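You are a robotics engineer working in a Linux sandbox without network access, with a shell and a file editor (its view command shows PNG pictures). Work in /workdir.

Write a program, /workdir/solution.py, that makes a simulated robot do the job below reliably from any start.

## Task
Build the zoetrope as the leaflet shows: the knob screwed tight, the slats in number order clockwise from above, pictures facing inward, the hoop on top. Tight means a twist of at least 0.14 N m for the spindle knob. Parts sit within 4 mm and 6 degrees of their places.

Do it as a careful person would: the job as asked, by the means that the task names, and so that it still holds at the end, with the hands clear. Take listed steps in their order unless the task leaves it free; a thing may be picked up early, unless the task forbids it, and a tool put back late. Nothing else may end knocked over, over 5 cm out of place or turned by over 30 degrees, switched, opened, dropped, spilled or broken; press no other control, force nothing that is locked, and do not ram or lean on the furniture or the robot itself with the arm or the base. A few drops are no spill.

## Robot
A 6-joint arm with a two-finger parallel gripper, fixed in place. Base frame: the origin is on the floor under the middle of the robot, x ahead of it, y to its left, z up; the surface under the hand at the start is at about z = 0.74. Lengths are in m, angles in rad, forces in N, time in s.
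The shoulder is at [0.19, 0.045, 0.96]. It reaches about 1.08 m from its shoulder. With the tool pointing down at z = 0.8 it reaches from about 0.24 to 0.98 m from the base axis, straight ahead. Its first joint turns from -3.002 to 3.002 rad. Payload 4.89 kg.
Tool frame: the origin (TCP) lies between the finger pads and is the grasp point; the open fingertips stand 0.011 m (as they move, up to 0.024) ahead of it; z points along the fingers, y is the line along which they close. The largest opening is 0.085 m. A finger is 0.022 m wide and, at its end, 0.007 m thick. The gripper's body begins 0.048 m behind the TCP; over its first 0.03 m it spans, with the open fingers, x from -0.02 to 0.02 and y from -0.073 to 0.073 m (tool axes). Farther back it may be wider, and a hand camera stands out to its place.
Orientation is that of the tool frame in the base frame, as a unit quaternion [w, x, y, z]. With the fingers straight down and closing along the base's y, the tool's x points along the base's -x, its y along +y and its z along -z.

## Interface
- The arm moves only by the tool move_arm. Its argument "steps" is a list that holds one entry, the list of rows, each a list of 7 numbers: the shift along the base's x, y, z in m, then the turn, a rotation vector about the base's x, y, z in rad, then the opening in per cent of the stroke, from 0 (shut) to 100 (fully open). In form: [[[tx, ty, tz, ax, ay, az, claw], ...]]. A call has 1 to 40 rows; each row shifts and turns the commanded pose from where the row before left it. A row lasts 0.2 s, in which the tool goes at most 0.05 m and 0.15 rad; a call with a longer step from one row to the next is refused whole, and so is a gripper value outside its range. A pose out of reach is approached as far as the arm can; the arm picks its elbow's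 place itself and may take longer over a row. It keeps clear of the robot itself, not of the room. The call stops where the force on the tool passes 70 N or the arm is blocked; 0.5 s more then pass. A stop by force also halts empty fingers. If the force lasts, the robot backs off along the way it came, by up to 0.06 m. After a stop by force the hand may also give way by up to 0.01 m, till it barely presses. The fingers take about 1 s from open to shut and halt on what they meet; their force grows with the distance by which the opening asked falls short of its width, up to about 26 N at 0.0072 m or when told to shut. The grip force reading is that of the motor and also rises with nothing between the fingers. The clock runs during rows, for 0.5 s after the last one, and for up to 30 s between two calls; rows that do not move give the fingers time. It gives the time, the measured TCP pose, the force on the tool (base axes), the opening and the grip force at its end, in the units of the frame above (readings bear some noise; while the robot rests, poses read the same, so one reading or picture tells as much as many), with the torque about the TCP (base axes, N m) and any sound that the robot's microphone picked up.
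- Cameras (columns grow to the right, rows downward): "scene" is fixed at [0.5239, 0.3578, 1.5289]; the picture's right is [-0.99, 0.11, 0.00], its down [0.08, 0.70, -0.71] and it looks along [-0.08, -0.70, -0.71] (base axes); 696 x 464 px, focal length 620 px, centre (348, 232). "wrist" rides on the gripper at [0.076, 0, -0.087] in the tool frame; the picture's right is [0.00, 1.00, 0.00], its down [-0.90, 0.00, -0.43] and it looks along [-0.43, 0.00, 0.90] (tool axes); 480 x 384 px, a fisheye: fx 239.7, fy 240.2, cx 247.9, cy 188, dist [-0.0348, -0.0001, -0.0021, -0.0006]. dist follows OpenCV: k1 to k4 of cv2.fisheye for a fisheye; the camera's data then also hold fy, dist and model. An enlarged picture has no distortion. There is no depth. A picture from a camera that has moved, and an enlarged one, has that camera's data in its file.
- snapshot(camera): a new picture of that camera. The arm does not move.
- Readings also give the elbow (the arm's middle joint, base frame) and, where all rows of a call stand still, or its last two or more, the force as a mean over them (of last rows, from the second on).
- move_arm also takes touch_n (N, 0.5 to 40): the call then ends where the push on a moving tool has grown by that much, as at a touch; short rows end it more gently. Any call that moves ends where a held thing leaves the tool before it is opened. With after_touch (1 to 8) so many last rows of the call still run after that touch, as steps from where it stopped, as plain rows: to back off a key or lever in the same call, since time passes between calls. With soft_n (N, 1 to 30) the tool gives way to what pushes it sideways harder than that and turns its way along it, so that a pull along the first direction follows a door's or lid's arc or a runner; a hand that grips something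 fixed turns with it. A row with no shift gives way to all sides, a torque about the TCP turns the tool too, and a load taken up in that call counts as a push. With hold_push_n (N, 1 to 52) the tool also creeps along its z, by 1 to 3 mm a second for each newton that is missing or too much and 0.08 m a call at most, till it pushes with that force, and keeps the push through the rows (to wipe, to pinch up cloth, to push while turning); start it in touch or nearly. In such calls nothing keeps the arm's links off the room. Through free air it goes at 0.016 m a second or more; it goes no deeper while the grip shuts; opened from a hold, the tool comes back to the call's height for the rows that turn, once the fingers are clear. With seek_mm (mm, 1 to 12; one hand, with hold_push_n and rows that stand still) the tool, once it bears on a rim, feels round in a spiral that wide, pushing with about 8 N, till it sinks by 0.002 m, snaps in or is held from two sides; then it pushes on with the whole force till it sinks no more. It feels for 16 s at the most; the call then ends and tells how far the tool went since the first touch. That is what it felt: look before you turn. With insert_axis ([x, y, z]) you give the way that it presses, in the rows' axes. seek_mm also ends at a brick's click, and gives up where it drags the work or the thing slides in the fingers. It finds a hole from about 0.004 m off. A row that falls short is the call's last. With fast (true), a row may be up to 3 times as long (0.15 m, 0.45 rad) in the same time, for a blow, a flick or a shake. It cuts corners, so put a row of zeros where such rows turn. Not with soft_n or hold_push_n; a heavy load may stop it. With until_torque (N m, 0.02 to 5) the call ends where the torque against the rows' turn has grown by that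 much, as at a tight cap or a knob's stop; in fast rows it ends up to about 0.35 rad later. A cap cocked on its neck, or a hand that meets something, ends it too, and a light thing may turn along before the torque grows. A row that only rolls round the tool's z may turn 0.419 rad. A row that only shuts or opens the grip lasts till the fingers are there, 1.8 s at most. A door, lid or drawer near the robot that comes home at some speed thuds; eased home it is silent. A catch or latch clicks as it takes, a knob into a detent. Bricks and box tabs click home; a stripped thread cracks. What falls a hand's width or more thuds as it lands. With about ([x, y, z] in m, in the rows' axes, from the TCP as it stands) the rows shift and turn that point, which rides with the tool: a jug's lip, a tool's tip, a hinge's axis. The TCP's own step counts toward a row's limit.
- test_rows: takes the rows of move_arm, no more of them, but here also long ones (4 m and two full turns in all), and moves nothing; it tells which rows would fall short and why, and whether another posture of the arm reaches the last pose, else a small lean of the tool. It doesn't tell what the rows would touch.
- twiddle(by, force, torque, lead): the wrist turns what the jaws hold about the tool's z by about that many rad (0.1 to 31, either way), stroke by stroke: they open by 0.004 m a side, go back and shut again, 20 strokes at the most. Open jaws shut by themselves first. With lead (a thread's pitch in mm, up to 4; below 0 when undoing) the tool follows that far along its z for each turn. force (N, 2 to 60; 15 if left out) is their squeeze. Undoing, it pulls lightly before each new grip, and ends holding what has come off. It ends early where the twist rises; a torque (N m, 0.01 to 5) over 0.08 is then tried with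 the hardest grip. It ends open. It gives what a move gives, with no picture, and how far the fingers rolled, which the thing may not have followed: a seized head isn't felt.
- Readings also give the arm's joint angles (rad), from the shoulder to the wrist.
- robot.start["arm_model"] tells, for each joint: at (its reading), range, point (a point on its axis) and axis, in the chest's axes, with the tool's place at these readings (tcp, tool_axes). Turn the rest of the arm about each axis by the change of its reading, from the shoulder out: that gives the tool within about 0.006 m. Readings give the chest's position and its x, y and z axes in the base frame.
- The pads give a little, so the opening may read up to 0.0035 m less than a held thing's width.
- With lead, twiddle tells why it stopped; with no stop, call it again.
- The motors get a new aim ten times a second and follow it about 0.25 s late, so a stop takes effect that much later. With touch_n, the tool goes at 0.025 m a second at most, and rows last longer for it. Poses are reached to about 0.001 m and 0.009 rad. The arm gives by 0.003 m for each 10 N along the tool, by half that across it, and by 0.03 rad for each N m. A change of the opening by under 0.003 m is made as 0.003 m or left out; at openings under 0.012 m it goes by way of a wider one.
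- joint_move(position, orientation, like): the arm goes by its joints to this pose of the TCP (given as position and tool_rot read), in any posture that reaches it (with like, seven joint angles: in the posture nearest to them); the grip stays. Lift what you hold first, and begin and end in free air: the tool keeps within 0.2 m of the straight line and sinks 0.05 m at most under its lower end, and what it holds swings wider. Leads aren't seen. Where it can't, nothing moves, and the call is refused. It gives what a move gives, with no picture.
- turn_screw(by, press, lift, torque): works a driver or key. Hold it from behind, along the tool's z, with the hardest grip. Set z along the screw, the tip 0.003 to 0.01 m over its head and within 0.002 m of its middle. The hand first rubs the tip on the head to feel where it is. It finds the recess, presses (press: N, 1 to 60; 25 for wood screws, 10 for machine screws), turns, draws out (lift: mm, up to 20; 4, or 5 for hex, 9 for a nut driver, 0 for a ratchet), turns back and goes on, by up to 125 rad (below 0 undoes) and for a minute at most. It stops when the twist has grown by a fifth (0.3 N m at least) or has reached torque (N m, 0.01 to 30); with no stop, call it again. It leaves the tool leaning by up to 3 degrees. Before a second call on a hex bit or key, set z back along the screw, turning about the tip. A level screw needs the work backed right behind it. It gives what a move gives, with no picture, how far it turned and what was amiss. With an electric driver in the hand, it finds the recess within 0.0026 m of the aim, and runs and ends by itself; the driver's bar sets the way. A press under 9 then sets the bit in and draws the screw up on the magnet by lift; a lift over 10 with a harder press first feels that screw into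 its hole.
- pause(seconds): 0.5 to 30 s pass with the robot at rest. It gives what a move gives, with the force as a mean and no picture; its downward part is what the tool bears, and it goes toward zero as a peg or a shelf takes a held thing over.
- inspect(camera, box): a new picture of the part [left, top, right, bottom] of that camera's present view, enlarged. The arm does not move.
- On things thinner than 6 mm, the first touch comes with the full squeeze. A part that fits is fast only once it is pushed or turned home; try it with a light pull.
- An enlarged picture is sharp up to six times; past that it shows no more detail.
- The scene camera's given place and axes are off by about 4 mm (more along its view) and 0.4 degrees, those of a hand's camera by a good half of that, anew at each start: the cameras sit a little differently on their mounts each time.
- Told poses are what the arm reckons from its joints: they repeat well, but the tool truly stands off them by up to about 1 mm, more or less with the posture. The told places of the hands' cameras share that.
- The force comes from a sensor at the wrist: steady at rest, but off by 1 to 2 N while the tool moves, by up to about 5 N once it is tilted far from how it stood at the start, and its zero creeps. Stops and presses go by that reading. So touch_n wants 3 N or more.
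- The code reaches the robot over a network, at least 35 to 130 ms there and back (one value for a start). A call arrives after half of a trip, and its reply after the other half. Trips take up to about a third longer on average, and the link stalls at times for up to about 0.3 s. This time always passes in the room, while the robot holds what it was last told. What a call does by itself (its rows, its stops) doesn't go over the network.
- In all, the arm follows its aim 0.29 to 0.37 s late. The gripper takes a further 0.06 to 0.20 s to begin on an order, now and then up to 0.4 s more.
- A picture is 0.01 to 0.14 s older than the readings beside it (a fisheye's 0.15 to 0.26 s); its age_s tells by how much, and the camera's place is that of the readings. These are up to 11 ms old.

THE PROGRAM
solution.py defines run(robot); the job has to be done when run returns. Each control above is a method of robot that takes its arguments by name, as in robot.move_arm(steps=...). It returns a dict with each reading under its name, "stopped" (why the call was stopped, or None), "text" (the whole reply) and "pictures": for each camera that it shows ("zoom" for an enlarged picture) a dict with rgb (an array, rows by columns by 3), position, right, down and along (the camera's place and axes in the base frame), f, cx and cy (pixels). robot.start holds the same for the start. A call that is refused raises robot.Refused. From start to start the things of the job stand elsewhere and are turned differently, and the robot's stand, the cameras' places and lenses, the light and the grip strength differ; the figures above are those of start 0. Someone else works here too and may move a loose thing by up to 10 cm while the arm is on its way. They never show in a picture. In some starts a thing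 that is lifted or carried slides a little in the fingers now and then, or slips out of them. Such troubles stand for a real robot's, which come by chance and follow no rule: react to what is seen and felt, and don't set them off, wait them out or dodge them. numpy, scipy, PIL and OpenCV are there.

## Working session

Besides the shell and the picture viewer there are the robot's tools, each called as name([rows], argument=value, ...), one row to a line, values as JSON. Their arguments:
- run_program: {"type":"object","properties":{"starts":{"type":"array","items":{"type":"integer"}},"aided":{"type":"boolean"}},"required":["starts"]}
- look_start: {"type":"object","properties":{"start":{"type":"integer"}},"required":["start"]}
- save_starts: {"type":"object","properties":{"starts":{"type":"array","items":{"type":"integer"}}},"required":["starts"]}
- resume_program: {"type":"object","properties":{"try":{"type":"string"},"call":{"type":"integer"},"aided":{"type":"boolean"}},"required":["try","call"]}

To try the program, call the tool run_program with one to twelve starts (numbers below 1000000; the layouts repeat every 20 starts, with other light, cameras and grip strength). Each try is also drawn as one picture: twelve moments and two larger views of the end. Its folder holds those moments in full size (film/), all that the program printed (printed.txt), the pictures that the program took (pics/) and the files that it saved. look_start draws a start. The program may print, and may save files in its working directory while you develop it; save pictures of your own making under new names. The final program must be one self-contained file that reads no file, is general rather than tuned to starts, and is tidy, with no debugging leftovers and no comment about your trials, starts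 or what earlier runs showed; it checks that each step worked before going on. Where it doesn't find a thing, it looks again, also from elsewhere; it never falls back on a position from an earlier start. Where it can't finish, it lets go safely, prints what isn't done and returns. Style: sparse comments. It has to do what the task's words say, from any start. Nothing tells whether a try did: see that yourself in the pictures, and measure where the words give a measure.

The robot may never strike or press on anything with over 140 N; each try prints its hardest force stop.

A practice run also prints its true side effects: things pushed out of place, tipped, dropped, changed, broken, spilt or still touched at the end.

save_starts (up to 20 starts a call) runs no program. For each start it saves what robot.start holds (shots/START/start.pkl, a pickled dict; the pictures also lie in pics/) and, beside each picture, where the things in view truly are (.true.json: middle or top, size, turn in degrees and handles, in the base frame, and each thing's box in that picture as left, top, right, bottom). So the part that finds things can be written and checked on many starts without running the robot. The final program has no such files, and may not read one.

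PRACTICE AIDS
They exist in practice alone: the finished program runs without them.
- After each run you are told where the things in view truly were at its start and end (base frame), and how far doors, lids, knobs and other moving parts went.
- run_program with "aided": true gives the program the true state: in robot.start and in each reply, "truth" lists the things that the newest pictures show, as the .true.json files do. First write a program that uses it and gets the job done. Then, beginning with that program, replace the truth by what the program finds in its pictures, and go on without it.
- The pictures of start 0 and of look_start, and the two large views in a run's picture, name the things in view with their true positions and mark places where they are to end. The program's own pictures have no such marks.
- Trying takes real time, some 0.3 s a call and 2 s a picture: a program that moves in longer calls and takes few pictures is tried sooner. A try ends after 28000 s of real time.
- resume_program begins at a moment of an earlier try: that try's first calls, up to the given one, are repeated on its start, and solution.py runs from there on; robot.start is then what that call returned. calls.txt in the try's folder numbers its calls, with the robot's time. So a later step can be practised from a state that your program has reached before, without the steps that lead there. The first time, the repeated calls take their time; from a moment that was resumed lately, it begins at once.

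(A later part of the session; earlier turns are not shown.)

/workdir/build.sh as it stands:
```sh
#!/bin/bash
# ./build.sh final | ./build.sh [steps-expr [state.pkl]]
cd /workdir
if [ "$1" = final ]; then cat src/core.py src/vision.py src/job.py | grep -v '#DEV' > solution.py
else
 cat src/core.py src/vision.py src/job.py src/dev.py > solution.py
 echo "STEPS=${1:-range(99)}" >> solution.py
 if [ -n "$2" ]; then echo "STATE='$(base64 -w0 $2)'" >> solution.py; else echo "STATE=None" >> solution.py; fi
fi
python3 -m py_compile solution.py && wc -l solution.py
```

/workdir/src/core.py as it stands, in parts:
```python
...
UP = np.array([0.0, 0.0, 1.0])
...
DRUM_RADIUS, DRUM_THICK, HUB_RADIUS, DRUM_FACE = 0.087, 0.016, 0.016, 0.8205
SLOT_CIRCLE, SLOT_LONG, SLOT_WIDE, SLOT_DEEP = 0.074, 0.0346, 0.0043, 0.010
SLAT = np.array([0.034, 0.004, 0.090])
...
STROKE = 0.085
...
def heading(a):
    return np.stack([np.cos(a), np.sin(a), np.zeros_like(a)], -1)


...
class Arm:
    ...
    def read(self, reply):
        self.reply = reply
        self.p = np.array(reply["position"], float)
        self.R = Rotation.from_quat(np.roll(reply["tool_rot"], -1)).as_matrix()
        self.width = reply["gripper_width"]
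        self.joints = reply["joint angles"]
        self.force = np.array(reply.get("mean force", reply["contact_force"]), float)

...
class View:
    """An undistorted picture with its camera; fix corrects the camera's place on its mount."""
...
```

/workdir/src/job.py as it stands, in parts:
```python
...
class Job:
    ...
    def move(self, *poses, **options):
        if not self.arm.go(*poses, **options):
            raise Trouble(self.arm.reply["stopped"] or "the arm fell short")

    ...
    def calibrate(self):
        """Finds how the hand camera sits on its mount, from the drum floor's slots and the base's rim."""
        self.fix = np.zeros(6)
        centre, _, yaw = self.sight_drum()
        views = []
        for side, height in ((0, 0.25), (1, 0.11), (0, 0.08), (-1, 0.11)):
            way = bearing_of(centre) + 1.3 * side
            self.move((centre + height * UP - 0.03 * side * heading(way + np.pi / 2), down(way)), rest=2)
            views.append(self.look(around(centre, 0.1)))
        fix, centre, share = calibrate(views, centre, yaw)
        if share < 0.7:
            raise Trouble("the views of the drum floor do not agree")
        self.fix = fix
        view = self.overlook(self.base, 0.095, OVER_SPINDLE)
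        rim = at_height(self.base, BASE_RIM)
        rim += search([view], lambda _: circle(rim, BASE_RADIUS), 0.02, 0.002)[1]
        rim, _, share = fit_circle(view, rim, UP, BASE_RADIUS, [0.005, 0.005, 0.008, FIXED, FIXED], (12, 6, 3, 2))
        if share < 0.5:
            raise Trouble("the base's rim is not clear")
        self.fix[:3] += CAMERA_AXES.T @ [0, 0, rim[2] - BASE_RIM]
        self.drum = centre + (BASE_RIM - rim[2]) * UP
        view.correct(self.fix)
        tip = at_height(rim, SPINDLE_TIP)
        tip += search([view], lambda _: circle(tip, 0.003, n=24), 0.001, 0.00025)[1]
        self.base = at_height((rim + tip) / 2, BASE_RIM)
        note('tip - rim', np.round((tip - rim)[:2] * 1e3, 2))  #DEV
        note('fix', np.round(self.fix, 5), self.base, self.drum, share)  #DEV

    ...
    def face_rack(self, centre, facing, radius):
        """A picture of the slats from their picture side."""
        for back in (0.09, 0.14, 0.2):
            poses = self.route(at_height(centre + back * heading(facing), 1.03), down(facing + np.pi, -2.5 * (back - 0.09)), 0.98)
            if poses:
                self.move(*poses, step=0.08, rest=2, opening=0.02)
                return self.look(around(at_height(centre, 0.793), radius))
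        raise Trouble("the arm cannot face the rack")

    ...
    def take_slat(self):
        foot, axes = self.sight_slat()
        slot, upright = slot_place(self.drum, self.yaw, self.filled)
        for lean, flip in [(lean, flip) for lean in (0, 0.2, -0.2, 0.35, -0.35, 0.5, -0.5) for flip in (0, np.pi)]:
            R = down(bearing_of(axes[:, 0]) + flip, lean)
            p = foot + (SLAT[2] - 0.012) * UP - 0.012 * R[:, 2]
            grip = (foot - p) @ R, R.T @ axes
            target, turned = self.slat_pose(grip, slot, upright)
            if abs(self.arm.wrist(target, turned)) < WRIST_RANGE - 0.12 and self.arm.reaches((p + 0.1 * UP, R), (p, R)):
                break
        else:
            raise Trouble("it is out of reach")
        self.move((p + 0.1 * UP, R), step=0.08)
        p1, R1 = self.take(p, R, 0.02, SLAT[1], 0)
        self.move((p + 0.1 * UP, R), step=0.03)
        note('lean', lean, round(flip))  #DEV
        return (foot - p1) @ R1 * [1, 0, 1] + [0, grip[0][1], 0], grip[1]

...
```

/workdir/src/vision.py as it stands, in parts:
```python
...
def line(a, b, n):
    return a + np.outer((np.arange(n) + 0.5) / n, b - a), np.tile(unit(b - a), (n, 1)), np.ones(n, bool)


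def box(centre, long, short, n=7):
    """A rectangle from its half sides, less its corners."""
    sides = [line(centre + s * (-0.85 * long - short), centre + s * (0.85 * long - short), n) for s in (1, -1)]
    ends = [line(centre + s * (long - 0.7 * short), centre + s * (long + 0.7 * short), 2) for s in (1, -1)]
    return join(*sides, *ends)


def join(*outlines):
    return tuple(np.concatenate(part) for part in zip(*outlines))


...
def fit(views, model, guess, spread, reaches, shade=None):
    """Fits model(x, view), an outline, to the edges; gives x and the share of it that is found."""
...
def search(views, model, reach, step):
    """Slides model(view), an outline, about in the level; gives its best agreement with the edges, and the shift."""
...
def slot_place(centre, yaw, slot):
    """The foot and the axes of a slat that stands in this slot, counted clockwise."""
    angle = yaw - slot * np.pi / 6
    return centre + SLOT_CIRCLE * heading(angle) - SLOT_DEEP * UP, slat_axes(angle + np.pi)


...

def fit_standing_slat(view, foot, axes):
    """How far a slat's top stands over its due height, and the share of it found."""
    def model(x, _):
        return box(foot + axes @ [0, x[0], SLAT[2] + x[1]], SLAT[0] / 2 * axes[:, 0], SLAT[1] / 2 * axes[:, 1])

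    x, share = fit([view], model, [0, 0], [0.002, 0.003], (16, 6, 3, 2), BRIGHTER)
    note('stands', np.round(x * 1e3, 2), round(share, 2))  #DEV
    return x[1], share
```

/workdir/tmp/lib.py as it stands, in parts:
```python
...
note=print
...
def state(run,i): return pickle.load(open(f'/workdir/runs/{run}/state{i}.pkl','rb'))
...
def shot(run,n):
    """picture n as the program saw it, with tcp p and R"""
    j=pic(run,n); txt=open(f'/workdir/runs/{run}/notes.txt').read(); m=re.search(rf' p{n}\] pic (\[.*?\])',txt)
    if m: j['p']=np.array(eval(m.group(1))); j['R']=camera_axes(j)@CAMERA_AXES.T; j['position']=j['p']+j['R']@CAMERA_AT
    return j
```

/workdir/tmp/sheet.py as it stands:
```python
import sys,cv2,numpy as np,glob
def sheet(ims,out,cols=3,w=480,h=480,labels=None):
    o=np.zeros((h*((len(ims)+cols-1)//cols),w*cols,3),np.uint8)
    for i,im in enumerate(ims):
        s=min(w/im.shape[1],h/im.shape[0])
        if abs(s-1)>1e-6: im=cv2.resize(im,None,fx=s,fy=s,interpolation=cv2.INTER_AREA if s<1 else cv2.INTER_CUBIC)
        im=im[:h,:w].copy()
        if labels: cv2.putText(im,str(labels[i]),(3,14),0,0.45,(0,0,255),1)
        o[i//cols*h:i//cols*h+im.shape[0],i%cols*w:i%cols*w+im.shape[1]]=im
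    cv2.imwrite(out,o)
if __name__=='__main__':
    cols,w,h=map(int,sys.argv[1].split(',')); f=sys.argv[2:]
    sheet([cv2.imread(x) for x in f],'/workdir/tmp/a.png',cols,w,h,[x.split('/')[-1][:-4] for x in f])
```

View /workdir/tmp/a.png

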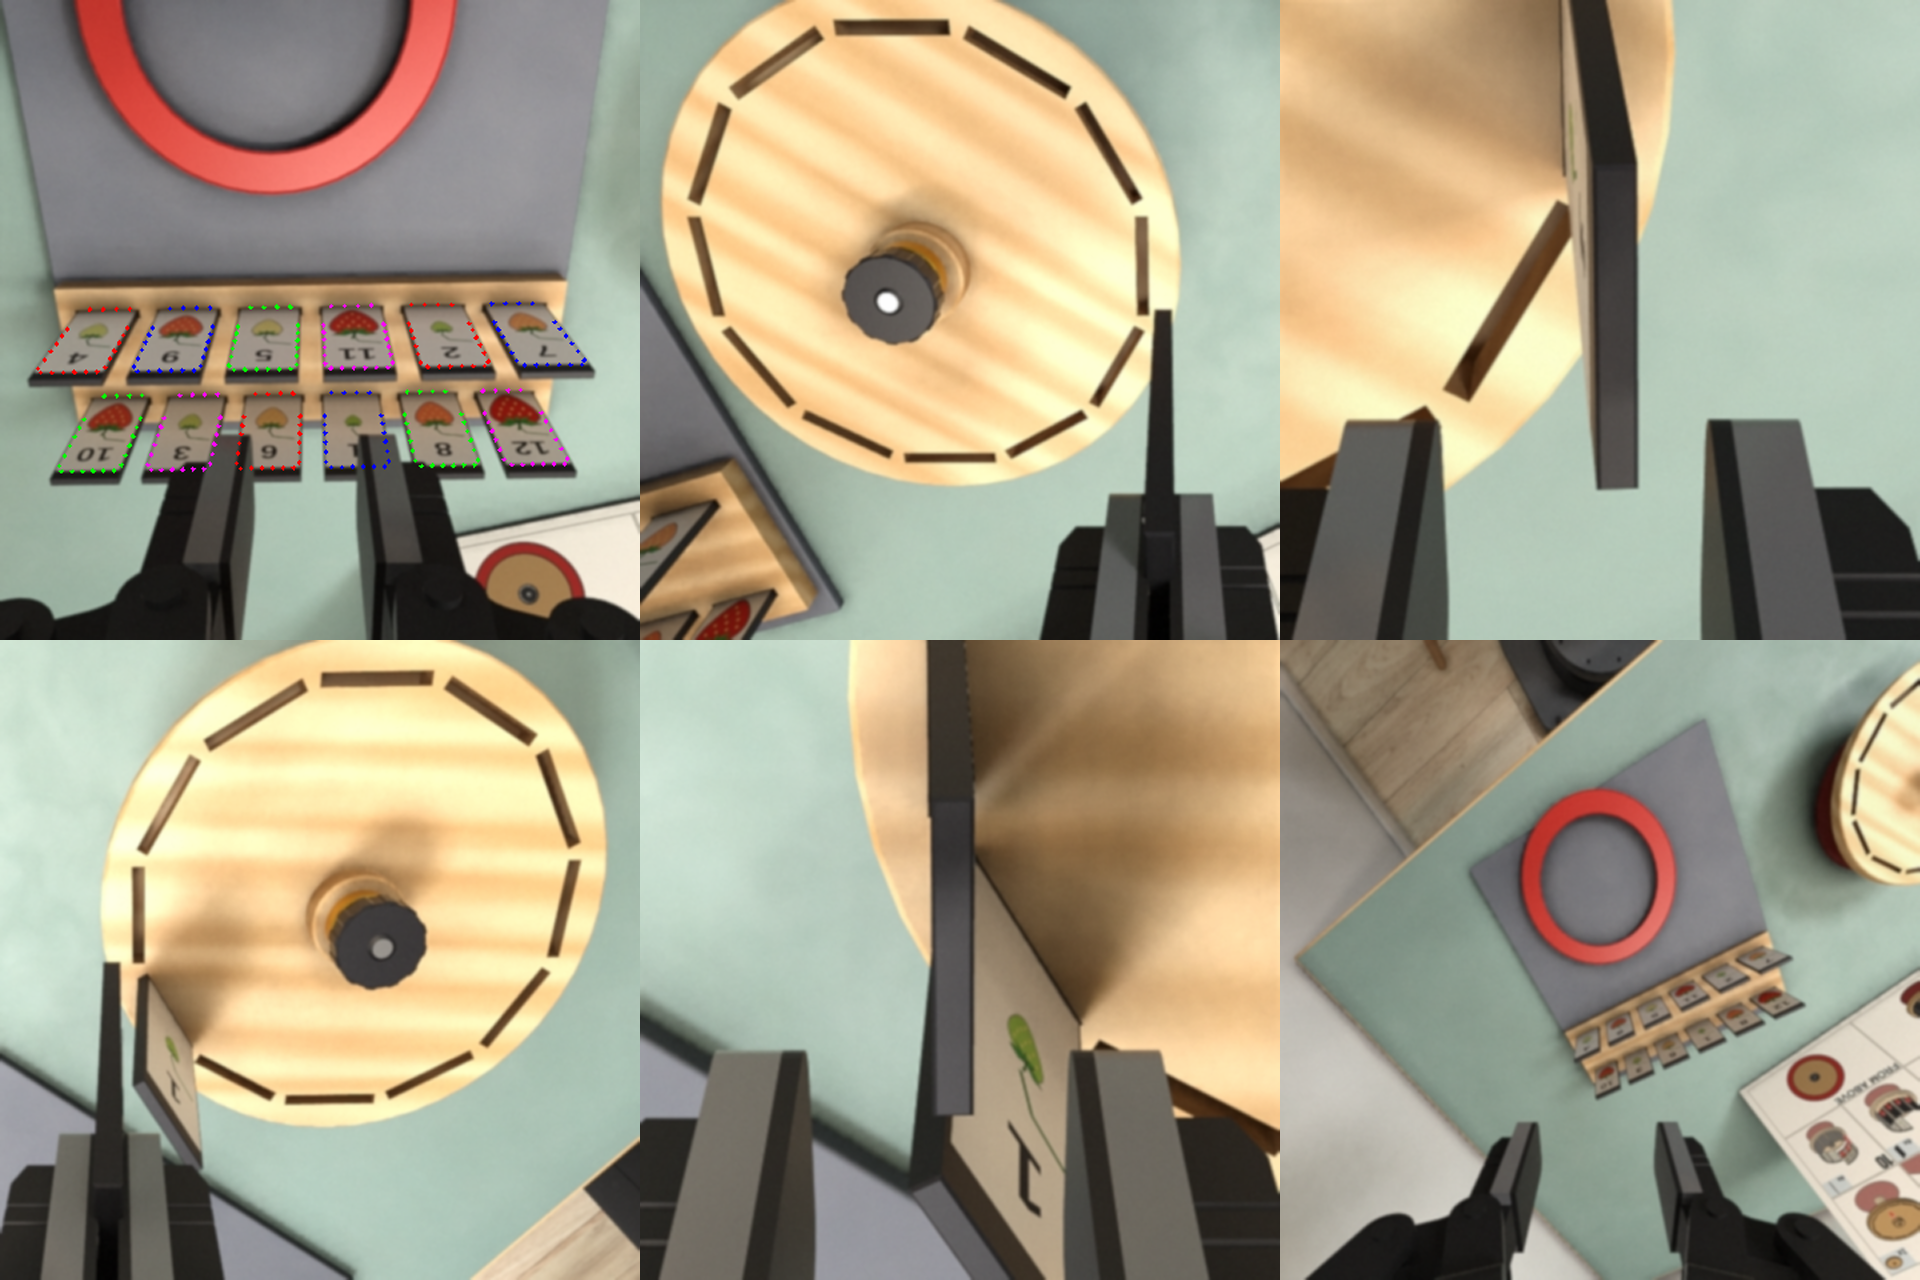

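```bash
cd /workdir && python3 - <<'E'
s=open('src/core.py').read()
s=s.replace("0.074, 0.0346, 0.0043, 0.010","0.074, 0.0346, 0.0043, 0.0118")
open('src/core.py','w').write(s)
s=open('src/job.py').read()
s=s.replace("self.move(*poses, step=0.08, rest=2, opening=0.02)","self.move(*poses, step=0.08, rest=2, opening=STROKE)")
s=s.replace("        self.move((p + 0.1 * UP, R), step=0.08)\n","        self.move((p + 0.1 * UP, R), step=0.08, opening=0.02)\n")
s=s.replace("centre + height * UP - 0.03 * side * heading","centre + height * UP - 0.07 * side * heading")
open('src/job.py','w').write(s)
s=open('src/vision.py').read()
i=s.index('def fit_standing_slat')
s=s[:i]+'''def fit_standing_slat(view, foot, axes):
    """How far a slat's top stands over its due height, and the share of it found."""
    def model(x, _):
        middle, long, short = foot + axes @ (x + [0, 0, SLAT[2]]), SLAT[0] / 2 * axes[:, 0], SLAT[1] / 2 * axes[:, 1]
        return join(box(middle, long, short), *[line(middle + s * (long - 0.6 * short), middle + s * (long + 0.6 * short), 3) for s in (1, -1)])

    tried = [(search([view], lambda _: model(np.array([0, 0, z]), view), 0.004, 0.0004), z) for z in np.arange(-2, 8) * 0.002]
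    (_, shift), z = max(tried, key=lambda t: t[0][0])
    x, share = fit([view], model, shift @ axes + [0, 0, z], [0.001, 0.001, 0.002], (5, 3, 2))
    note('stands', np.round(x * 1e3, 2), round(share, 2))  #DEV
    return x[2], share
'''
open('src/vision.py','w').write(s)
E
cat > tmp/v4.py <<'E'
from lib import *
r='017_start1'; S=state(r,9); fix=S['fix']; ims=[]
for k,n in enumerate((43,46)):
    v=View(shot(r,n),fix); t=time.time(); print(fit_standing_slat(v,*slot_place(S['drum'],S['yaw'],k)),time.time()-t)
    print('empty',fit_standing_slat(v,*slot_place(S['drum']+0.008*heading(S['yaw']),S['yaw'],k)))
    print('proud',fit_standing_slat(v,*slot_place(S['drum']-0.008*UP,S['yaw'],k)))
E
python3 tmp/v4.py
```

```text
stands [ 1.03 -3.06 -1.17] 0.92
(np.float64(-0.0011731324709762397), 0.9166666666666666) 0.02743363380432129
stands [ 1.01  4.93 -1.22] 0.96
empty (np.float64(-0.0012165261889357185), 0.9583333333333334)
stands [ 1.03 -3.06  6.83] 0.92
proud (np.float64(0.0068268675290369734), 0.9166666666666666)
stands [ 0.11  2.07 -3.33] 0.75
(np.float64(-0.003331243591402153), 0.75) 0.02735614776611328
stands [ 3.29  5.13 -4.26] 0.21
empty (np.float64(-0.004262587105334151), 0.20833333333333334)
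stands [0.11 2.07 4.67] 0.75
proud (np.float64(0.004668756408599988), 0.75)
```

```bash
cd /workdir
./build.sh '[i for i in range(21) if i!=7]'
```

```text
1335 solution.py
```

run_program(starts=[44,42,55], aided=true)

```text
start 44: the program ran to its end; ended at 819 s after 602 calls; force stops 0; side effects: none; picture: runs/018_start44/film.png
truly, at the start (base frame, m): wooden column middle [0.585, -0.537, 0.755], turned 52.0 degrees; brass collar middle [0.682, -0.336, 0.752], turned -135.0 degrees; ball bearing middle [0.645, -0.445, 0.75], turned 64.0 degrees; drum floor middle [0.507, -0.305, 0.762], turned -29.0 degrees; brass collar middle [0.269, -0.368, 0.744], turned -111.0 degrees; picture slat middle [0.209, -0.826, 0.793], turned -135.0 degrees; picture slat middle [0.202, -0.755, 0.793], turned -135.0 degrees; picture slat middle [0.146, -0.889, 0.793], turned -135.0 degrees; picture slat middle [0.075, -0.882, 0.793], turned -135.0 degrees; picture slat middle [0.138, -0.819, 0.793], turned -135.0 degrees; picture slat middle [0.177, -0.857, 0.793], turned -135.0 degrees; picture slat middle [0.234, -0.723, 0.793], turned -135.0 degrees; picture slat middle [0.241, -0.794, 0.793], turned -135.0 degrees; picture slat middle [0.107, -0.85, 0.793], turned -135.0 degrees; picture slat middle [0.114, -0.921, 0.793], turned -135.0 degrees; picture slat middle [0.17, -0.787, 0.793], turned -135.0 degrees
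truly, at the end (base frame, m): brass collar middle [0.332, -0.552, 0.838], turned -166.0 degrees; drum floor middle [0.332, -0.552, 0.819], turned -75.0 degrees; picture slat middle [0.405, -0.533, 0.854], turned -75.0 degrees; picture slat middle [0.402, -0.571, 0.854], turned -105.0 degrees; picture slat middle [0.383, -0.603, 0.854], turned -135.0 degrees; picture slat middle [0.351, -0.622, 0.854], turned -165.0 degrees; picture slat middle [0.313, -0.622, 0.854], turned 165.0 degrees; picture slat middle [0.281, -0.603, 0.854], turned 135.0 degrees; picture slat middle [0.262, -0.57, 0.854], turned 105.0 degrees; picture slat middle [0.281, -0.501, 0.854], turned 45.0 degrees; picture slat middle [0.313, -0.48, 0.854], turned 15.0 degrees; picture slat middle [0.352, -0.48, 0.854], turned -15.0 degrees; picture slat middle [0.385, -0.5, 0.854], turned -45.0 degrees; top hoop middle [0.333, -0.552, 0.898], turned 26.0 degrees; spindle knob middle [0.332, -0.552, 0.858], turned -59.0 degrees; zoetrope foot middle [0.332, -0.552, 0.799], turned -135.0 degrees
Trouble with slat 7: it does not go into its slot
The zoetrope is built.

start 42: the program ran to its end; ended at 586 s after 448 calls; force stops 0; side effects: none; picture: runs/018_start42/film.png
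truly, at the start (base frame, m): wooden column middle [0.69, -0.049, 0.755], turned -160.0 degrees; brass collar middle [0.643, -0.266, 0.752], turned 128.0 degrees; ball bearing middle [0.691, -0.358, 0.744], turned 62.0 degrees; drum floor middle [0.513, -0.209, 0.762], turned -135.0 degrees; brass collar middle [0.78, -0.222, 0.75], turned -7.0 degrees; picture slat middle [0.24, -0.726, 0.793], turned -137.0 degrees; picture slat middle [0.236, -0.655, 0.793], turned -137.0 degrees; picture slat middle [0.174, -0.788, 0.793], turned -137.0 degrees; picture slat middle [0.104, -0.778, 0.793], turned -137.0 degrees; picture slat middle [0.17, -0.717, 0.793], turned -137.0 degrees; picture slat middle [0.207, -0.757, 0.793], turned -137.0 degrees; picture slat middle [0.269, -0.625, 0.793], turned -137.0 degrees; picture slat middle [0.273, -0.696, 0.793], turned -137.0 degrees; picture slat middle [0.137, -0.747, 0.793], turned -137.0 degrees; picture slat middle [0.141, -0.818, 0.793], turned -137.0 degrees; picture slat middle [0.203, -0.686, 0.793], turned -137.0 degrees
truly, at the end (base frame, m): wooden column middle [0.366, -0.447, 0.773], turned 155.0 degrees; drum floor middle [0.365, -0.447, 0.819], turned -166.0 degrees; brass collar middle [0.365, -0.447, 0.838], turned -105.0 degrees; picture slat middle [0.437, -0.429, 0.854], turned -76.0 degrees; picture slat middle [0.436, -0.468, 0.854], turned -106.0 degrees; picture slat middle [0.418, -0.502, 0.854], turned -136.0 degrees; picture slat middle [0.383, -0.518, 0.854], turned -166.0 degrees; picture slat middle [0.345, -0.516, 0.854], turned 164.0 degrees; picture slat middle [0.313, -0.497, 0.854], turned 134.0 degrees; picture slat middle [0.295, -0.464, 0.854], turned 104.0 degrees; picture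 slat middle [0.296, -0.427, 0.854], turned 74.0 degrees; picture slat middle [0.315, -0.395, 0.854], turned 44.0 degrees; picture slat middle [0.347, -0.376, 0.854], turned 14.0 degrees; picture slat middle [0.385, -0.376, 0.854], turned -16.0 degrees; picture slat middle [0.418, -0.396, 0.854], turned -46.0 degrees; top hoop middle [0.367, -0.45, 0.898], turned -99.0 degrees
The zoetrope is built.

start 55: the program ran to its end; ended at 466 s after 387 calls; force stops 0; side effects: none; picture: runs/018_start55/film.png
truly, at the start (base frame, m): wooden column middle [0.639, -0.216, 0.759], turned -115.0 degrees; brass collar middle [0.546, -0.216, 0.752], turned -163.0 degrees; ball bearing middle [0.616, -0.408, 0.744], turned 62.0 degrees; drum floor middle [0.404, -0.262, 0.762], turned -131.0 degrees; brass collar middle [0.62, -0.489, 0.744], turned -131.0 degrees; picture slat middle [0.145, -0.766, 0.793], turned -130.0 degrees; picture slat middle [0.133, -0.696, 0.793], turned -130.0 degrees; picture slat middle [0.087, -0.835, 0.793], turned -130.0 degrees; picture slat middle [0.016, -0.834, 0.793], turned -130.0 degrees; picture slat middle [0.074, -0.765, 0.793], turned -130.0 degrees; picture slat middle [0.116, -0.8, 0.793], turned -130.0 degrees; picture slat middle [0.162, -0.662, 0.793], turned -130.0 degrees; picture slat middle [0.175, -0.732, 0.793], turned -130.0 degrees; picture slat middle [0.045, -0.799, 0.793], turned -130.0 degrees; picture slat middle [0.058, -0.869, 0.793], turned -130.0 degrees; picture slat middle [0.103, -0.73, 0.793], turned -130.0 degrees
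truly, at the end (base frame, m): drum floor middle [0.262, -0.481, 0.819], turned -176.0 degrees; brass collar middle [0.262, -0.481, 0.838], turned -105.0 degrees; picture slat middle [0.338, -0.476, 0.854], turned -86.0 degrees; picture slat middle [0.33, -0.515, 0.854], turned -116.0 degrees; picture slat middle [0.304, -0.544, 0.854], turned -146.0 degrees; picture slat middle [0.267, -0.555, 0.854], turned -176.0 degrees; picture slat middle [0.229, -0.547, 0.854], turned 154.0 degrees; picture slat middle [0.201, -0.522, 0.854], turned 124.0 degrees; picture slat middle [0.188, -0.485, 0.854], turned 94.0 degrees; picture slat middle [0.196, -0.448, 0.854], turned 64.0 degrees; picture slat middle [0.221, -0.419, 0.854], turned 34.0 degrees; picture slat middle [0.197, -0.549, 0.785], turned 138.0 degrees; picture slat middle [0.106, -0.733, 0.793], turned -130.0 degrees; picture slat middle [0.206, -0.699, 0.793], turned -130.0 degrees; top hoop middle [-0.058, -0.669, 0.755], turned -94.0 degrees; spindle knob middle [0.262, -0.481, 0.858], turned -18.0 degrees
Trouble with slat 10: stopped in row 13: the held thing left the tool; the commanded pose is now the measured one
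Trouble with slat 10: it is not to be seen in the rack
Trouble with slat 10: it is not to be seen in the rack
Trouble with slat 10: it is not to be seen in the rack
Not done: slat 10, slat 11, slat 12, the hoop
```

```bash
cd /workdir; grep -v '] pic' runs/018_start44/notes.txt | grep -v 'STOPPED move_arm stopped in row 5' | cut -c1-150 | sed 's/stopped in row.*//'
```

```text
[c0 p0] == finding the parts 0
[c13 p5] spots [([0.426, -0.407], [32, 19, 12, 22]), ([0.266, -0.369], [25, 2, 99, 99])] 52
[c13 p5] spots [([0.266, -0.369], [25, 2, 99, 99]), ([0.584, -0.537], [1, 12, 41, 54]), ([0.64, -0.447], [19, 8, 1, 8])] 221
[c13 p5] spots [([0.266, -0.369], [25, 2, 99, 99]), ([0.584, -0.542], [1, 13, 43, 58]), ([0.642, -0.448], [21, 7, 0, 10]), ([0.706, -0.436], [20, 8, 2
[c13 p5] spots [([0.266, -0.369], [25, 2, 99, 99]), ([0.584, -0.542], [1, 13, 43, 58]), ([0.642, -0.448], [21, 7, 0, 10]), ([0.706, -0.436], [20, 8, 2
[c16 p6] drum [array([ 0.504 , -0.3049,  0.7664]), array([-0.0008,  0.0009,  1.    ]), np.float64(0.031135910983912843)] 1.0
[c27 p11] tip - rim [0.   0.25]
[c27 p11] fix [ 0.0026  0.0019  0.0037  0.0004 -0.0034  0.0076] [ 0.3327 -0.5522  0.7457] [ 0.5073 -0.305   0.7637] 1.0
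[c27 p11] == the column 23
[c32 p13] examine [0.51 0.32 0.49 0.43] [ 0.5855 -0.5372  0.7551] [ 0.78 -0.62  0.09]
[c33 p13] grasp 10.23 yaw -0.67 lean -0.55 crowd 1.16
[c37 p13] grip 0.0307 [0.1 0.2 0.2] [1.  0.5 0.6]
[c42 p14] in hand [0.3 0.3 0.6] [-0.047 -0.002 -0.085] 0.79
[c44 p14] lower [-0.4  0.7 81.1] [ 0.4 -0.3 -1.4]
[c45 p14] seek [-0.5  0.5  0.5] [-0.1 -0.2 -0.7] None
[c49 p15] seat [-0.5  1.1  0.3] 0.66
[c49 p15] == the lower collar 66
[c54 p17] examine [0.18 0.71 0.36 0.33] [ 0.2696 -0.3689  0.7438] [ 0.04 -0.03  1.  ]
[c55 p17] grasp 0.07 yaw 2.44 lean 0.0 crowd 0.0
[c59 p17] grip 0.0233 [ 0.  -0.2 -0.4] [-0.  -0.7  1.2]
[c64 p18] in hand [-0.2  0.3  0. ] [-0.002 -0.006  0.   ] 0.86
[c66 p18] lower [ 0.3 -0.1 53.2] [-0.7 -0.7 -0.3]
[c67 p18] seek [-0.8  0.5 -0.2] [-0.7  0.5  4.5] 
[c71 p19] seat [-0.6  0.5 -0.2] 0.76
[c71 p19] == the bearing 103
[c76 p21] examine [0.23 0.3  0.54 0.42] [ 0.6451 -0.4454  0.7491] [ 0.21 -0.22  0.95]
[c77 p21] grasp 0.68 yaw -0.82 lean 0.3 crowd 0.0
[c81 p21] grip 0.0276 [ 0.1 -0.5  0.9] [-0.3 -1.1  1.2]
[c86 p22] in hand [ 0.2  0.2 -0. ] [-0.001 -0.004  0.   ] 0.39
[c88 p22] lower [ 0.2  0.1 43.4] [-0.3 -0.7 -0.2]
[c89 p22] seek [-0.2  0.8 -0.9] [-0.5  0.6  2.5] 
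[c93 p23] seat [ 0.4 -0.  -0. ] 0.76
[c93 p23] == the drum floor 135
[c96 p24] drum [array([ 0.5075, -0.3053,  0.7638]), array([-0.0013, -0.0003,  1.    ]), np.float64(0.02292334663350245)] 0.9490740740740741
[c100 p24] grip 0.0319 [0.5 0.2 0.1] [-0.1 -0.9  1.1]
[c105 p25] in hand [0.3 0.4 0. ] [-0.     0.002 -0.   ] 1.0
[c107 p25] lower [ 0.3 -0.2 -0.1] [-0.8 -0.8 -2. ]
[c110 p26] drum on [ 0.5 -0.3  0. ] [-0.002 -0.001  1.   ] 0.97
[c110 p26] == the upper collar 156
[c115 p28] examine [0.21 0.95 0.34 0.34] [ 0.6824 -0.3361  0.7525] [ 0. -0.  1.]
[c116 p28] grasp 0.0 yaw -0.7 lean 0.0 crowd 0.0
[c120 p28] grip 0.024 [ 1.2 -0.5 -0.8] [ 0.  -0.2  0.4]
[c125 p29] in hand [-0.4  0.3  0. ] [ 0.001 -0.003  0.   ] 0.9
[c127 p29] lower [ 0.4 -0.   6.6] [-1.1 -0.3 -0.4]
[c128 p29] seek [ 0.4  0.3 -0.6] [-1.5  0.5  4.9] 
[c132 p30] seat [0.6 0.1 0.3] 0.78
[c132 p30] == the knob 186
[c137 p32] examine [0.19 0.25 0.37 0.7 ] [ 0.7099 -0.4351  0.7473] [-0.02  0.02  1.  ]
[c138 p32] grasp 0.07 yaw 0.52 lean 0.0 crowd 0.0
[c142 p32] grip 0.0271 [ 0.5 -0.2 -0.1] [-0.1 -0.7  0.4]
[c147 p33] in hand [ 0.2  0.2 -0. ] [0.001 0.006 0.   ] 0.54
[c149 p33] lower [-0.3  0.3 -0.2] [-1.8 -1.  -0.4]
[c151 p33] == slat 1 211
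[c154 p34] rough rack 0.81 [ 0.1663 -0.819   0.748 ] 2.36
[c157 p35] rack [ 0.1731 -0.8221  0.748 ] 2.353 [1.  1.  1.  1.  1.  1.  1.  1.  1.  1.  1.  0.9] [ 4  9  5 11  2  7 10  3  6  1  8 12] 0.83
[c160 p36] slat 1 [ 0.2087 -0.8259  0.748 ] -0.034 1.0 0.89 0.73 [ 0.1 -0.2]
[c166 p36] grip 0.0041 [ 0.4  1.2 -0.8] [-0.   0.2  1. ]
[c168 p36] lean 0 3
[c170 p37] held [-0.35 -0.24 -1.27  0.23 11.36] 1.0
[c170 p37] phase 212 212
[c170 p37] slots [ 0.7   0.07 -0.27] -0.001 1.0
[c176 p37] insert [ 0.01 -0.27  0.59] [-0.14 -0.39  0.99] [-1.3 -1.3  1.6]
[c179 p38] stands [ 0.74  0.11 -0.34] 0.71
[c179 p38] == slat 2 246
[c182 p39] slat 2 [ 0.2021 -0.7564  0.748 ] -0.034 1.0 0.84 0.7 [ 0.3 -1.1]
[c188 p39] grip 0.0041 [ 0.3  0.9 -0.6] [-0.5  0.5  0.6]
[c190 p39] lean 0 0
[c192 p40] held [  1.07   0.42  -2.19  -4.26 -12.09] 1.0
[c192 p40] phase 204 197
[c192 p40] slots [ 0.15 -0.26 -0.51] 0.008 0.97
[c195 p40] insert [ 0.48 -0.19  0.04] [0.21 0.73 6.94] [ 0.5 -0.6  2.2]
[c199 p40] insert [ 0.4   0.91 -0.27] [0.06 0.98 6.63] [ 1.2 -1.2  1.9]
[c205 p40] insert [-0.26  0.05 -0.16] [-0.46 -0.05  6.64] [-0.1 -1.4  1.8]
[c207 p40] insert [ 0.74  0.13 -0.26] [1.07 0.5  1.54] [-0.6 -0.1  1.3]
[c210 p41] stands [ 1.79  1.21 -3.17] 0.62
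[c210 p41] == slat 3 288
[c213 p42] slat 3 [ 0.1453 -0.8903  0.748 ] 0.003 0.95 0.87 0.75 [0.3 0.2]
[c219 p42] grip 0.0041 [-0.4  0.3 -0.5] [-0.3 -0.2  1. ]
[c221 p42] lean 0 0
[c223 p43] held [ 1.11  0.4  -2.46 -3.42 -8.81] 1.0
[c223 p43] phase 192 184
[c223 p43] slots [-0.64  0.42 -0.56] -0.012 0.93
[c226 p43] insert [ 0.14 -0.02  0.31] [ 0.84 -0.19  0.61] [-0.2 -0.4  0.7]
[c229 p44] stands [ 0.71  0.19 -2.04] 0.71
[c229 p44] == slat 4 315
[c232 p45] slat 4 [ 0.0738 -0.8823  0.748 ] 0.003 0.86 0.87 0.61 [-0.3  0. ]
[c238 p45] grip 0.0041 [-0.2 -0.1 -0.4] [ 0.7 -0.5  0.4]
[c240 p45] lean 0 0
[c242 p46] held [ 0.98  0.34 -2.13 -2.73 -6.76] 1.0
[c242 p46] phase 175 173
[c242 p46] slots [-0.74  0.32 -0.62] -0.013 0.92
[c246 p46] insert [-0.11  0.18 -0.4 ] [-0.34  0.18  6.89] [ 0.2 -0.2  1.8]
[c248 p46] insert [ 0.03  0.41 -0.31] [-0.15 -0.25  6.69] [ 0.2 -1.1  1.5]
[c254 p46] insert [-0.11 -0.31  0.29] [-0.64 -0.47  6.59] [ 0.2 -0.6  1.9]
[c259 p46] insert [-0.19  0.29  0.19] [0.47 0.26 6.  ] [-0.2  0.2 -0.6]
[c262 p46] insert [ 0.24  1.47 -0.51] [-0.18  1.8   6.99] [ 0.3 -0.9  1.3]
[c265 p46] insert [ 0.48 -1.31  0.09] [ 0.42 -1.51  6.89] [-0.3 -0.7  1.3]
[c269 p46] insert [1.61 0.3  0.89] [ 2.29 -0.59  6.99] [-0.6 -0.8  1.1]
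[c272 p46] insert [-1.74  0.2  -0.2 ] [-2.1  -0.41  6.89] [ 0.  -1.1  1.8]
[c276 p46] insert [1.34 0.92 0.29] [1.22 0.53 4.89] [-0.3  0.3  0.8]
[c279 p46] insert [-1.64 -0.45 -0.81] [-2.02 -0.05  6.49] [ 0.  -0.1  2.4]
[c282 p46] insert [ 1.92 -0.7   0.39] [ 1.81 -0.27  0.79] [-0.7 -0.8  0.3]
[c285 p47] stands [ 1.73 -3.42 -2.77] 0.88
[c285 p47] == slat 5 393
[c288 p48] slat 5 [ 0.1385 -0.8196  0.748 ] -0.036 1.0 0.83 0.83 [0.5 0. ]
[c294 p48] grip 0.0041 [-0.   0.1  0.1] [-0.7  0.7  1. ]
[c296 p48] lean 0 0
[c298 p49] held [ 0.9   0.37 -1.96 -1.87 -7.23] 1.0
[c298 p49] phase 176 174
[c298 p49] slots [-0.01  0.67 -0.39] -0.007 0.91
[c302 p49] insert [-0.04 -0.29  0.12] [ 0.31  0.41 -0.08] [-0.2 -1.   0.3]
[c305 p50] stands [ 0.36 -1.85 -2.51] 0.62
[c305 p50] == slat 6 421
[c308 p51] slat 6 [ 0.1778 -0.8586  0.748 ] -0.041 1.0 0.9 0.69 [0.6 0.1]
[c314 p51] grip 0.0041 [-0.1 -0.  -0.5] [-0.6  0.1 -0.1]
[c316 p51] lean 0 0
[c318 p52] held [ 0.93  0.31 -2.2  -3.39 -5.25] 1.0
[c318 p52] phase 170 167
[c318 p52] slots [ 0.17  0.73 -0.54] -0.008 0.89
[c323 p52] insert [ 0.36 -0.04  0.23] [ 0.27 -0.04  0.43] [ 0.4 -1.9  1.9]
[c326 p53] stands [ 1.03 -0.24 -2.53] 0.88
[c326 p53] == slat 7 449
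[c329 p54] slat 7 [ 0.2351 -0.725   0.748 ] -0.038 1.0 0.86 0.39 [-0.2 -0.3]
[c335 p54] grip 0.0041 [-0.5  0.1 -0.8] [-0.8  0.4  0. ]
[c337 p54] lean 0 0
[c339 p55] held [ 0.71  0.34 -1.4  -0.31 -6.93] 1.0
[c339 p55] phase 164 164
[c339 p55] slots [ 0.17  0.46 -0.49] -0.007 0.92
[c346 p55] insert [-0.71  0.3  -0.61] [0.14 0.38 7.59] [-0.4 -0.7  1.3]
[c350 p55] insert [-0.19  0.48 -0.2 ] [0.03 0.52 7.5 ] [0.2 0.1 1.1]
[c353 p55] insert [-0.24 -0.44 -0.21] [ 0.04 -0.94  7.19] [ 0.  -1.1  2.2]
[c357 p55] insert [0.15 0.29 0.09] [-0.1   0.15  7.49] [ 0.6 -0.7  0.9]
[c360 p55] insert [0.32 1.65 0.39] [0.31 1.24 7.69] [ 0.6 -1.   2.2]
[c366 p55] insert [ 0.7  -1.27  0.19] [ 0.32 -0.75  6.99] [ 0.9 -0.2  1.4]
[c370 p55] insert [ 1.31 -0.19 -0.51] [ 1.16 -0.36  7.49] [-0.1 -1.2  1.6]
[c375 p55] insert [-1.66 -0.1   0.6 ] [-1.4  -0.44  7.5 ] [ 0.  -1.2  1.7]
[c381 p55] insert [1.44 1.02 0.19] [1.51 0.89 7.69] [-0.1 -1.3  2. ]
[c385 p55] insert [-0.92 -0.44 -0.21] [-1.1  -0.7   7.69] [ 0.2 -0.6  1.3]
[c391 p55] insert [ 1.24 -1.28  0.39] [ 1.93 -1.06  7.49] [ 0.2 -0.5  1.4]
[c394 p55] insert [-1.67  0.63  0.2 ] [-2.09  0.48  7.89] [-0.4 -0.3  2. ]
[c400 p55] insert [ 2.27 -0.22 -0.11] [ 1.95 -0.59  7.29] [ 0.3 -0.4  2.4]
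[c403 p55] insert [-2.34  0.03 -0.01] [-2.06 -0.88  7.49] [ 0.  -1.   2.1]
[c409 p55] == slat 7 560
[c412 p56] slat 7 [ 0.2359 -0.7267  0.748 ] 0.006 0.95 0.84 0.38 [ 0.6 -1.5]
[c418 p56] grip 0.0041 [-0.7 -0.5 -0.4] [-1.3  0.4  0.9]
[c420 p56] lean 0 0
[c422 p57] held [  0.71   0.31  -1.31   1.2  -11.55] 1.0
[c422 p57] phase 168 162
[c422 p57] slots [ 0.87 -0.28 -0.57] 0.035 0.9
[c425 p57] insert [ 0.2  -0.3  -0.16] [ 0.29 -0.33  1.14] [ 0.  -0.2  0.6]
[c428 p58] stands [ 0.52 -2.57 -2.13] 0.62
[c428 p58] == slat 8 586
[c431 p59] slat 8 [ 0.2428 -0.7979  0.748 ] -0.039 1.0 0.85 0.78 [ 0.3 -0.4]
[c437 p59] grip 0.0041 [-0.5  0.  -0.2] [-0.6  0.   1.4]
[c439 p59] lean 0 0
[c441 p60] held [ 0.67  0.36 -0.69 -0.04 -9.84] 1.0
[c441 p60] phase 159 147
[c441 p60] slots [ 0.83 -0.35 -0.41] -0.004 0.87
[c444 p60] insert [0.42 0.06 0.51] [ 0.48 -0.23  1.71] [ 0.4 -0.7  1.5]
[c447 p61] stands [-0.7  -0.16 -0.34] 0.88
[c447 p61] == slat 9 613
[c450 p62] slat 9 [ 0.1077 -0.8527  0.748 ] 0.0 0.86 0.83 0.35 [0. 0.]
[c456 p62] grip 0.0041 [-0.2 -0.5  0.8] [-0.1 -0.8  1.1]
[c458 p62] lean 0 0
[c460 p63] held [ 0.41  0.39 -1.09  1.32 -4.37] 1.0
[c460 p63] phase 147 133
[c460 p63] slots [ 0.87 -0.52 -0.2 ] -0.003 0.84
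[c463 p63] insert [-0.79 -0.1   0.2 ] [-0.64  0.18  8.1 ] [ 0.8 -1.3  2.1]
[c469 p63] insert [ 0.21  1.02 -0.09] [0.22 1.31 8.11] [ 0.6 -0.5  1.6]
[c475 p63] insert [ 0.27 -1.1   0.71] [ 0.43 -0.68  0.81] [ 0.4 -0.7  0.4]
[c478 p64] stands [-0.78  3.53 -0.71] 0.83
[c478 p64] == slat 10 655
[c481 p65] slat 10 [ 0.1136 -0.924   0.748 ] -0.004 0.82 0.88 0.59 [-0.1 -0.4]
[c489 p65] grip 0.0041 [-0.5  0.6  0.1] [ 0.1 -1.   0.4]
[c491 p65] lean 0.2 0
[c493 p66] held [ 0.81  0.37 -1.44 -2.05 -5.83] 1.0
[c493 p66] phase 146 133
[c493 p66] slots [ 0.5  -0.9  -0.45] -0.014 0.79
[c497 p66] insert [ 0.68 -0.15  0.63] [ 0.56 -0.22  0.93] [-0.5 -0.2  1.2]
[c500 p67] stands [ 1.02 -0.32 -2.29] 0.75
[c500 p67] == slat 11 684
[c503 p68] slat 11 [ 0.1723 -0.7901  0.748 ] -0.04 1.0 0.86 0.54 [0.3 0.4]
[c509 p68] grip 0.0041 [-0.6  0.2  0.9] [ 0.2 -0.3  1.3]
[c511 p68] lean 0 0
[c513 p69] held [ 0.61  0.38 -1.74 -1.2  -8.44] 1.0
[c513 p69] phase 141 137
[c513 p69] slots [ 0.52 -0.6  -0.71] -0.002 0.8
[c520 p69] insert [-0.01  0.38 -0.13] [-0.44  0.5   7.17] [ 0.2 -0.2  2.1]
[c522 p69] insert [0.44 0.98 0.28] [0.25 0.46 7.17] [-0.3 -0.3  1.6]
[c528 p69] insert [-0.33 -1.04 -0.32] [-0.49 -1.16  7.07] [ 0.1 -0.6  0.9]
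[c531 p69] insert [-0.32  0.05 -1.03] [-0.66 -0.    6.87] [-0.6 -0.3  1.1]
[c534 p69] insert [-0.38  1.34  0.07] [-0.06  1.16  6.97] [ 0.4 -0.8  1.6]
[c537 p69] insert [ 0.19 -1.17  0.17] [-0.25 -1.07  6.77] [ 0.6 -0.7  2. ]
[c543 p69] insert [ 1.94 -0.59  0.07] [ 2.11 -0.04  0.27] [-0.3 -1.   0.7]
[c546 p70] stands [ 1.12  0.25 -0.54] 0.62
[c546 p70] == slat 12 747
[c549 p71] slat 12 [ 0.2752 -0.7668  0.748 ] -0.052 0.86 0.9 0.0 [-0.1 -0. ]
[c555 p71] grip 0.0041 [-0.4 -0.3 -0.4] [-1.3 -0.   1. ]
[c557 p71] lean 0 0
[c559 p72] held [  0.64   0.44  -1.68  -0.88 -11.47] 1.0
[c559 p72] phase 131 132
[c559 p72] slots [-0.51 -1.03 -1.02] -0.009 0.62
[c562 p72] insert [0.12 0.3  1.02] [-0.33  0.19  7.82] [ 0.6 -0.6  1.8]
[c568 p72] insert [-0.15  1.17 -0.28] [-0.72  1.03  8.02] [-0.3 -0.5  1.4]
[c573 p72] insert [ 0.32 -0.91 -0.18] [-0.83 -0.16  7.72] [ 0.3 -0.6  1.3]
[c579 p72] insert [ 0.47 -0.63 -0.48] [ 0.25 -0.69  1.32] [-0.2 -0.6  0. ]
[c582 p73] stands [-0.26  0.46  0.24] 0.67
[c582 p73] == the hoop 797
[c585 p74] hoop [ 0.0923 -0.6501  0.7623] [-0.008 -0.004  1.   ] 1.0
[c590 p74] grip 0.0216 [ 0.1  0.  -0. ] [0.3 0.2 0.5]
[c595 p75] in hand [0.3 0.6 1.4] [ 0.016 -0.009  0.   ] 0.71
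[c597 p75] lower [0.3 0.2 0.2] [ 0.  -0.1  0.8]
[c602 p76] hoop on [0.3 0.5 1.5] [-0.003 -0.003  1.   ] 1.0
```

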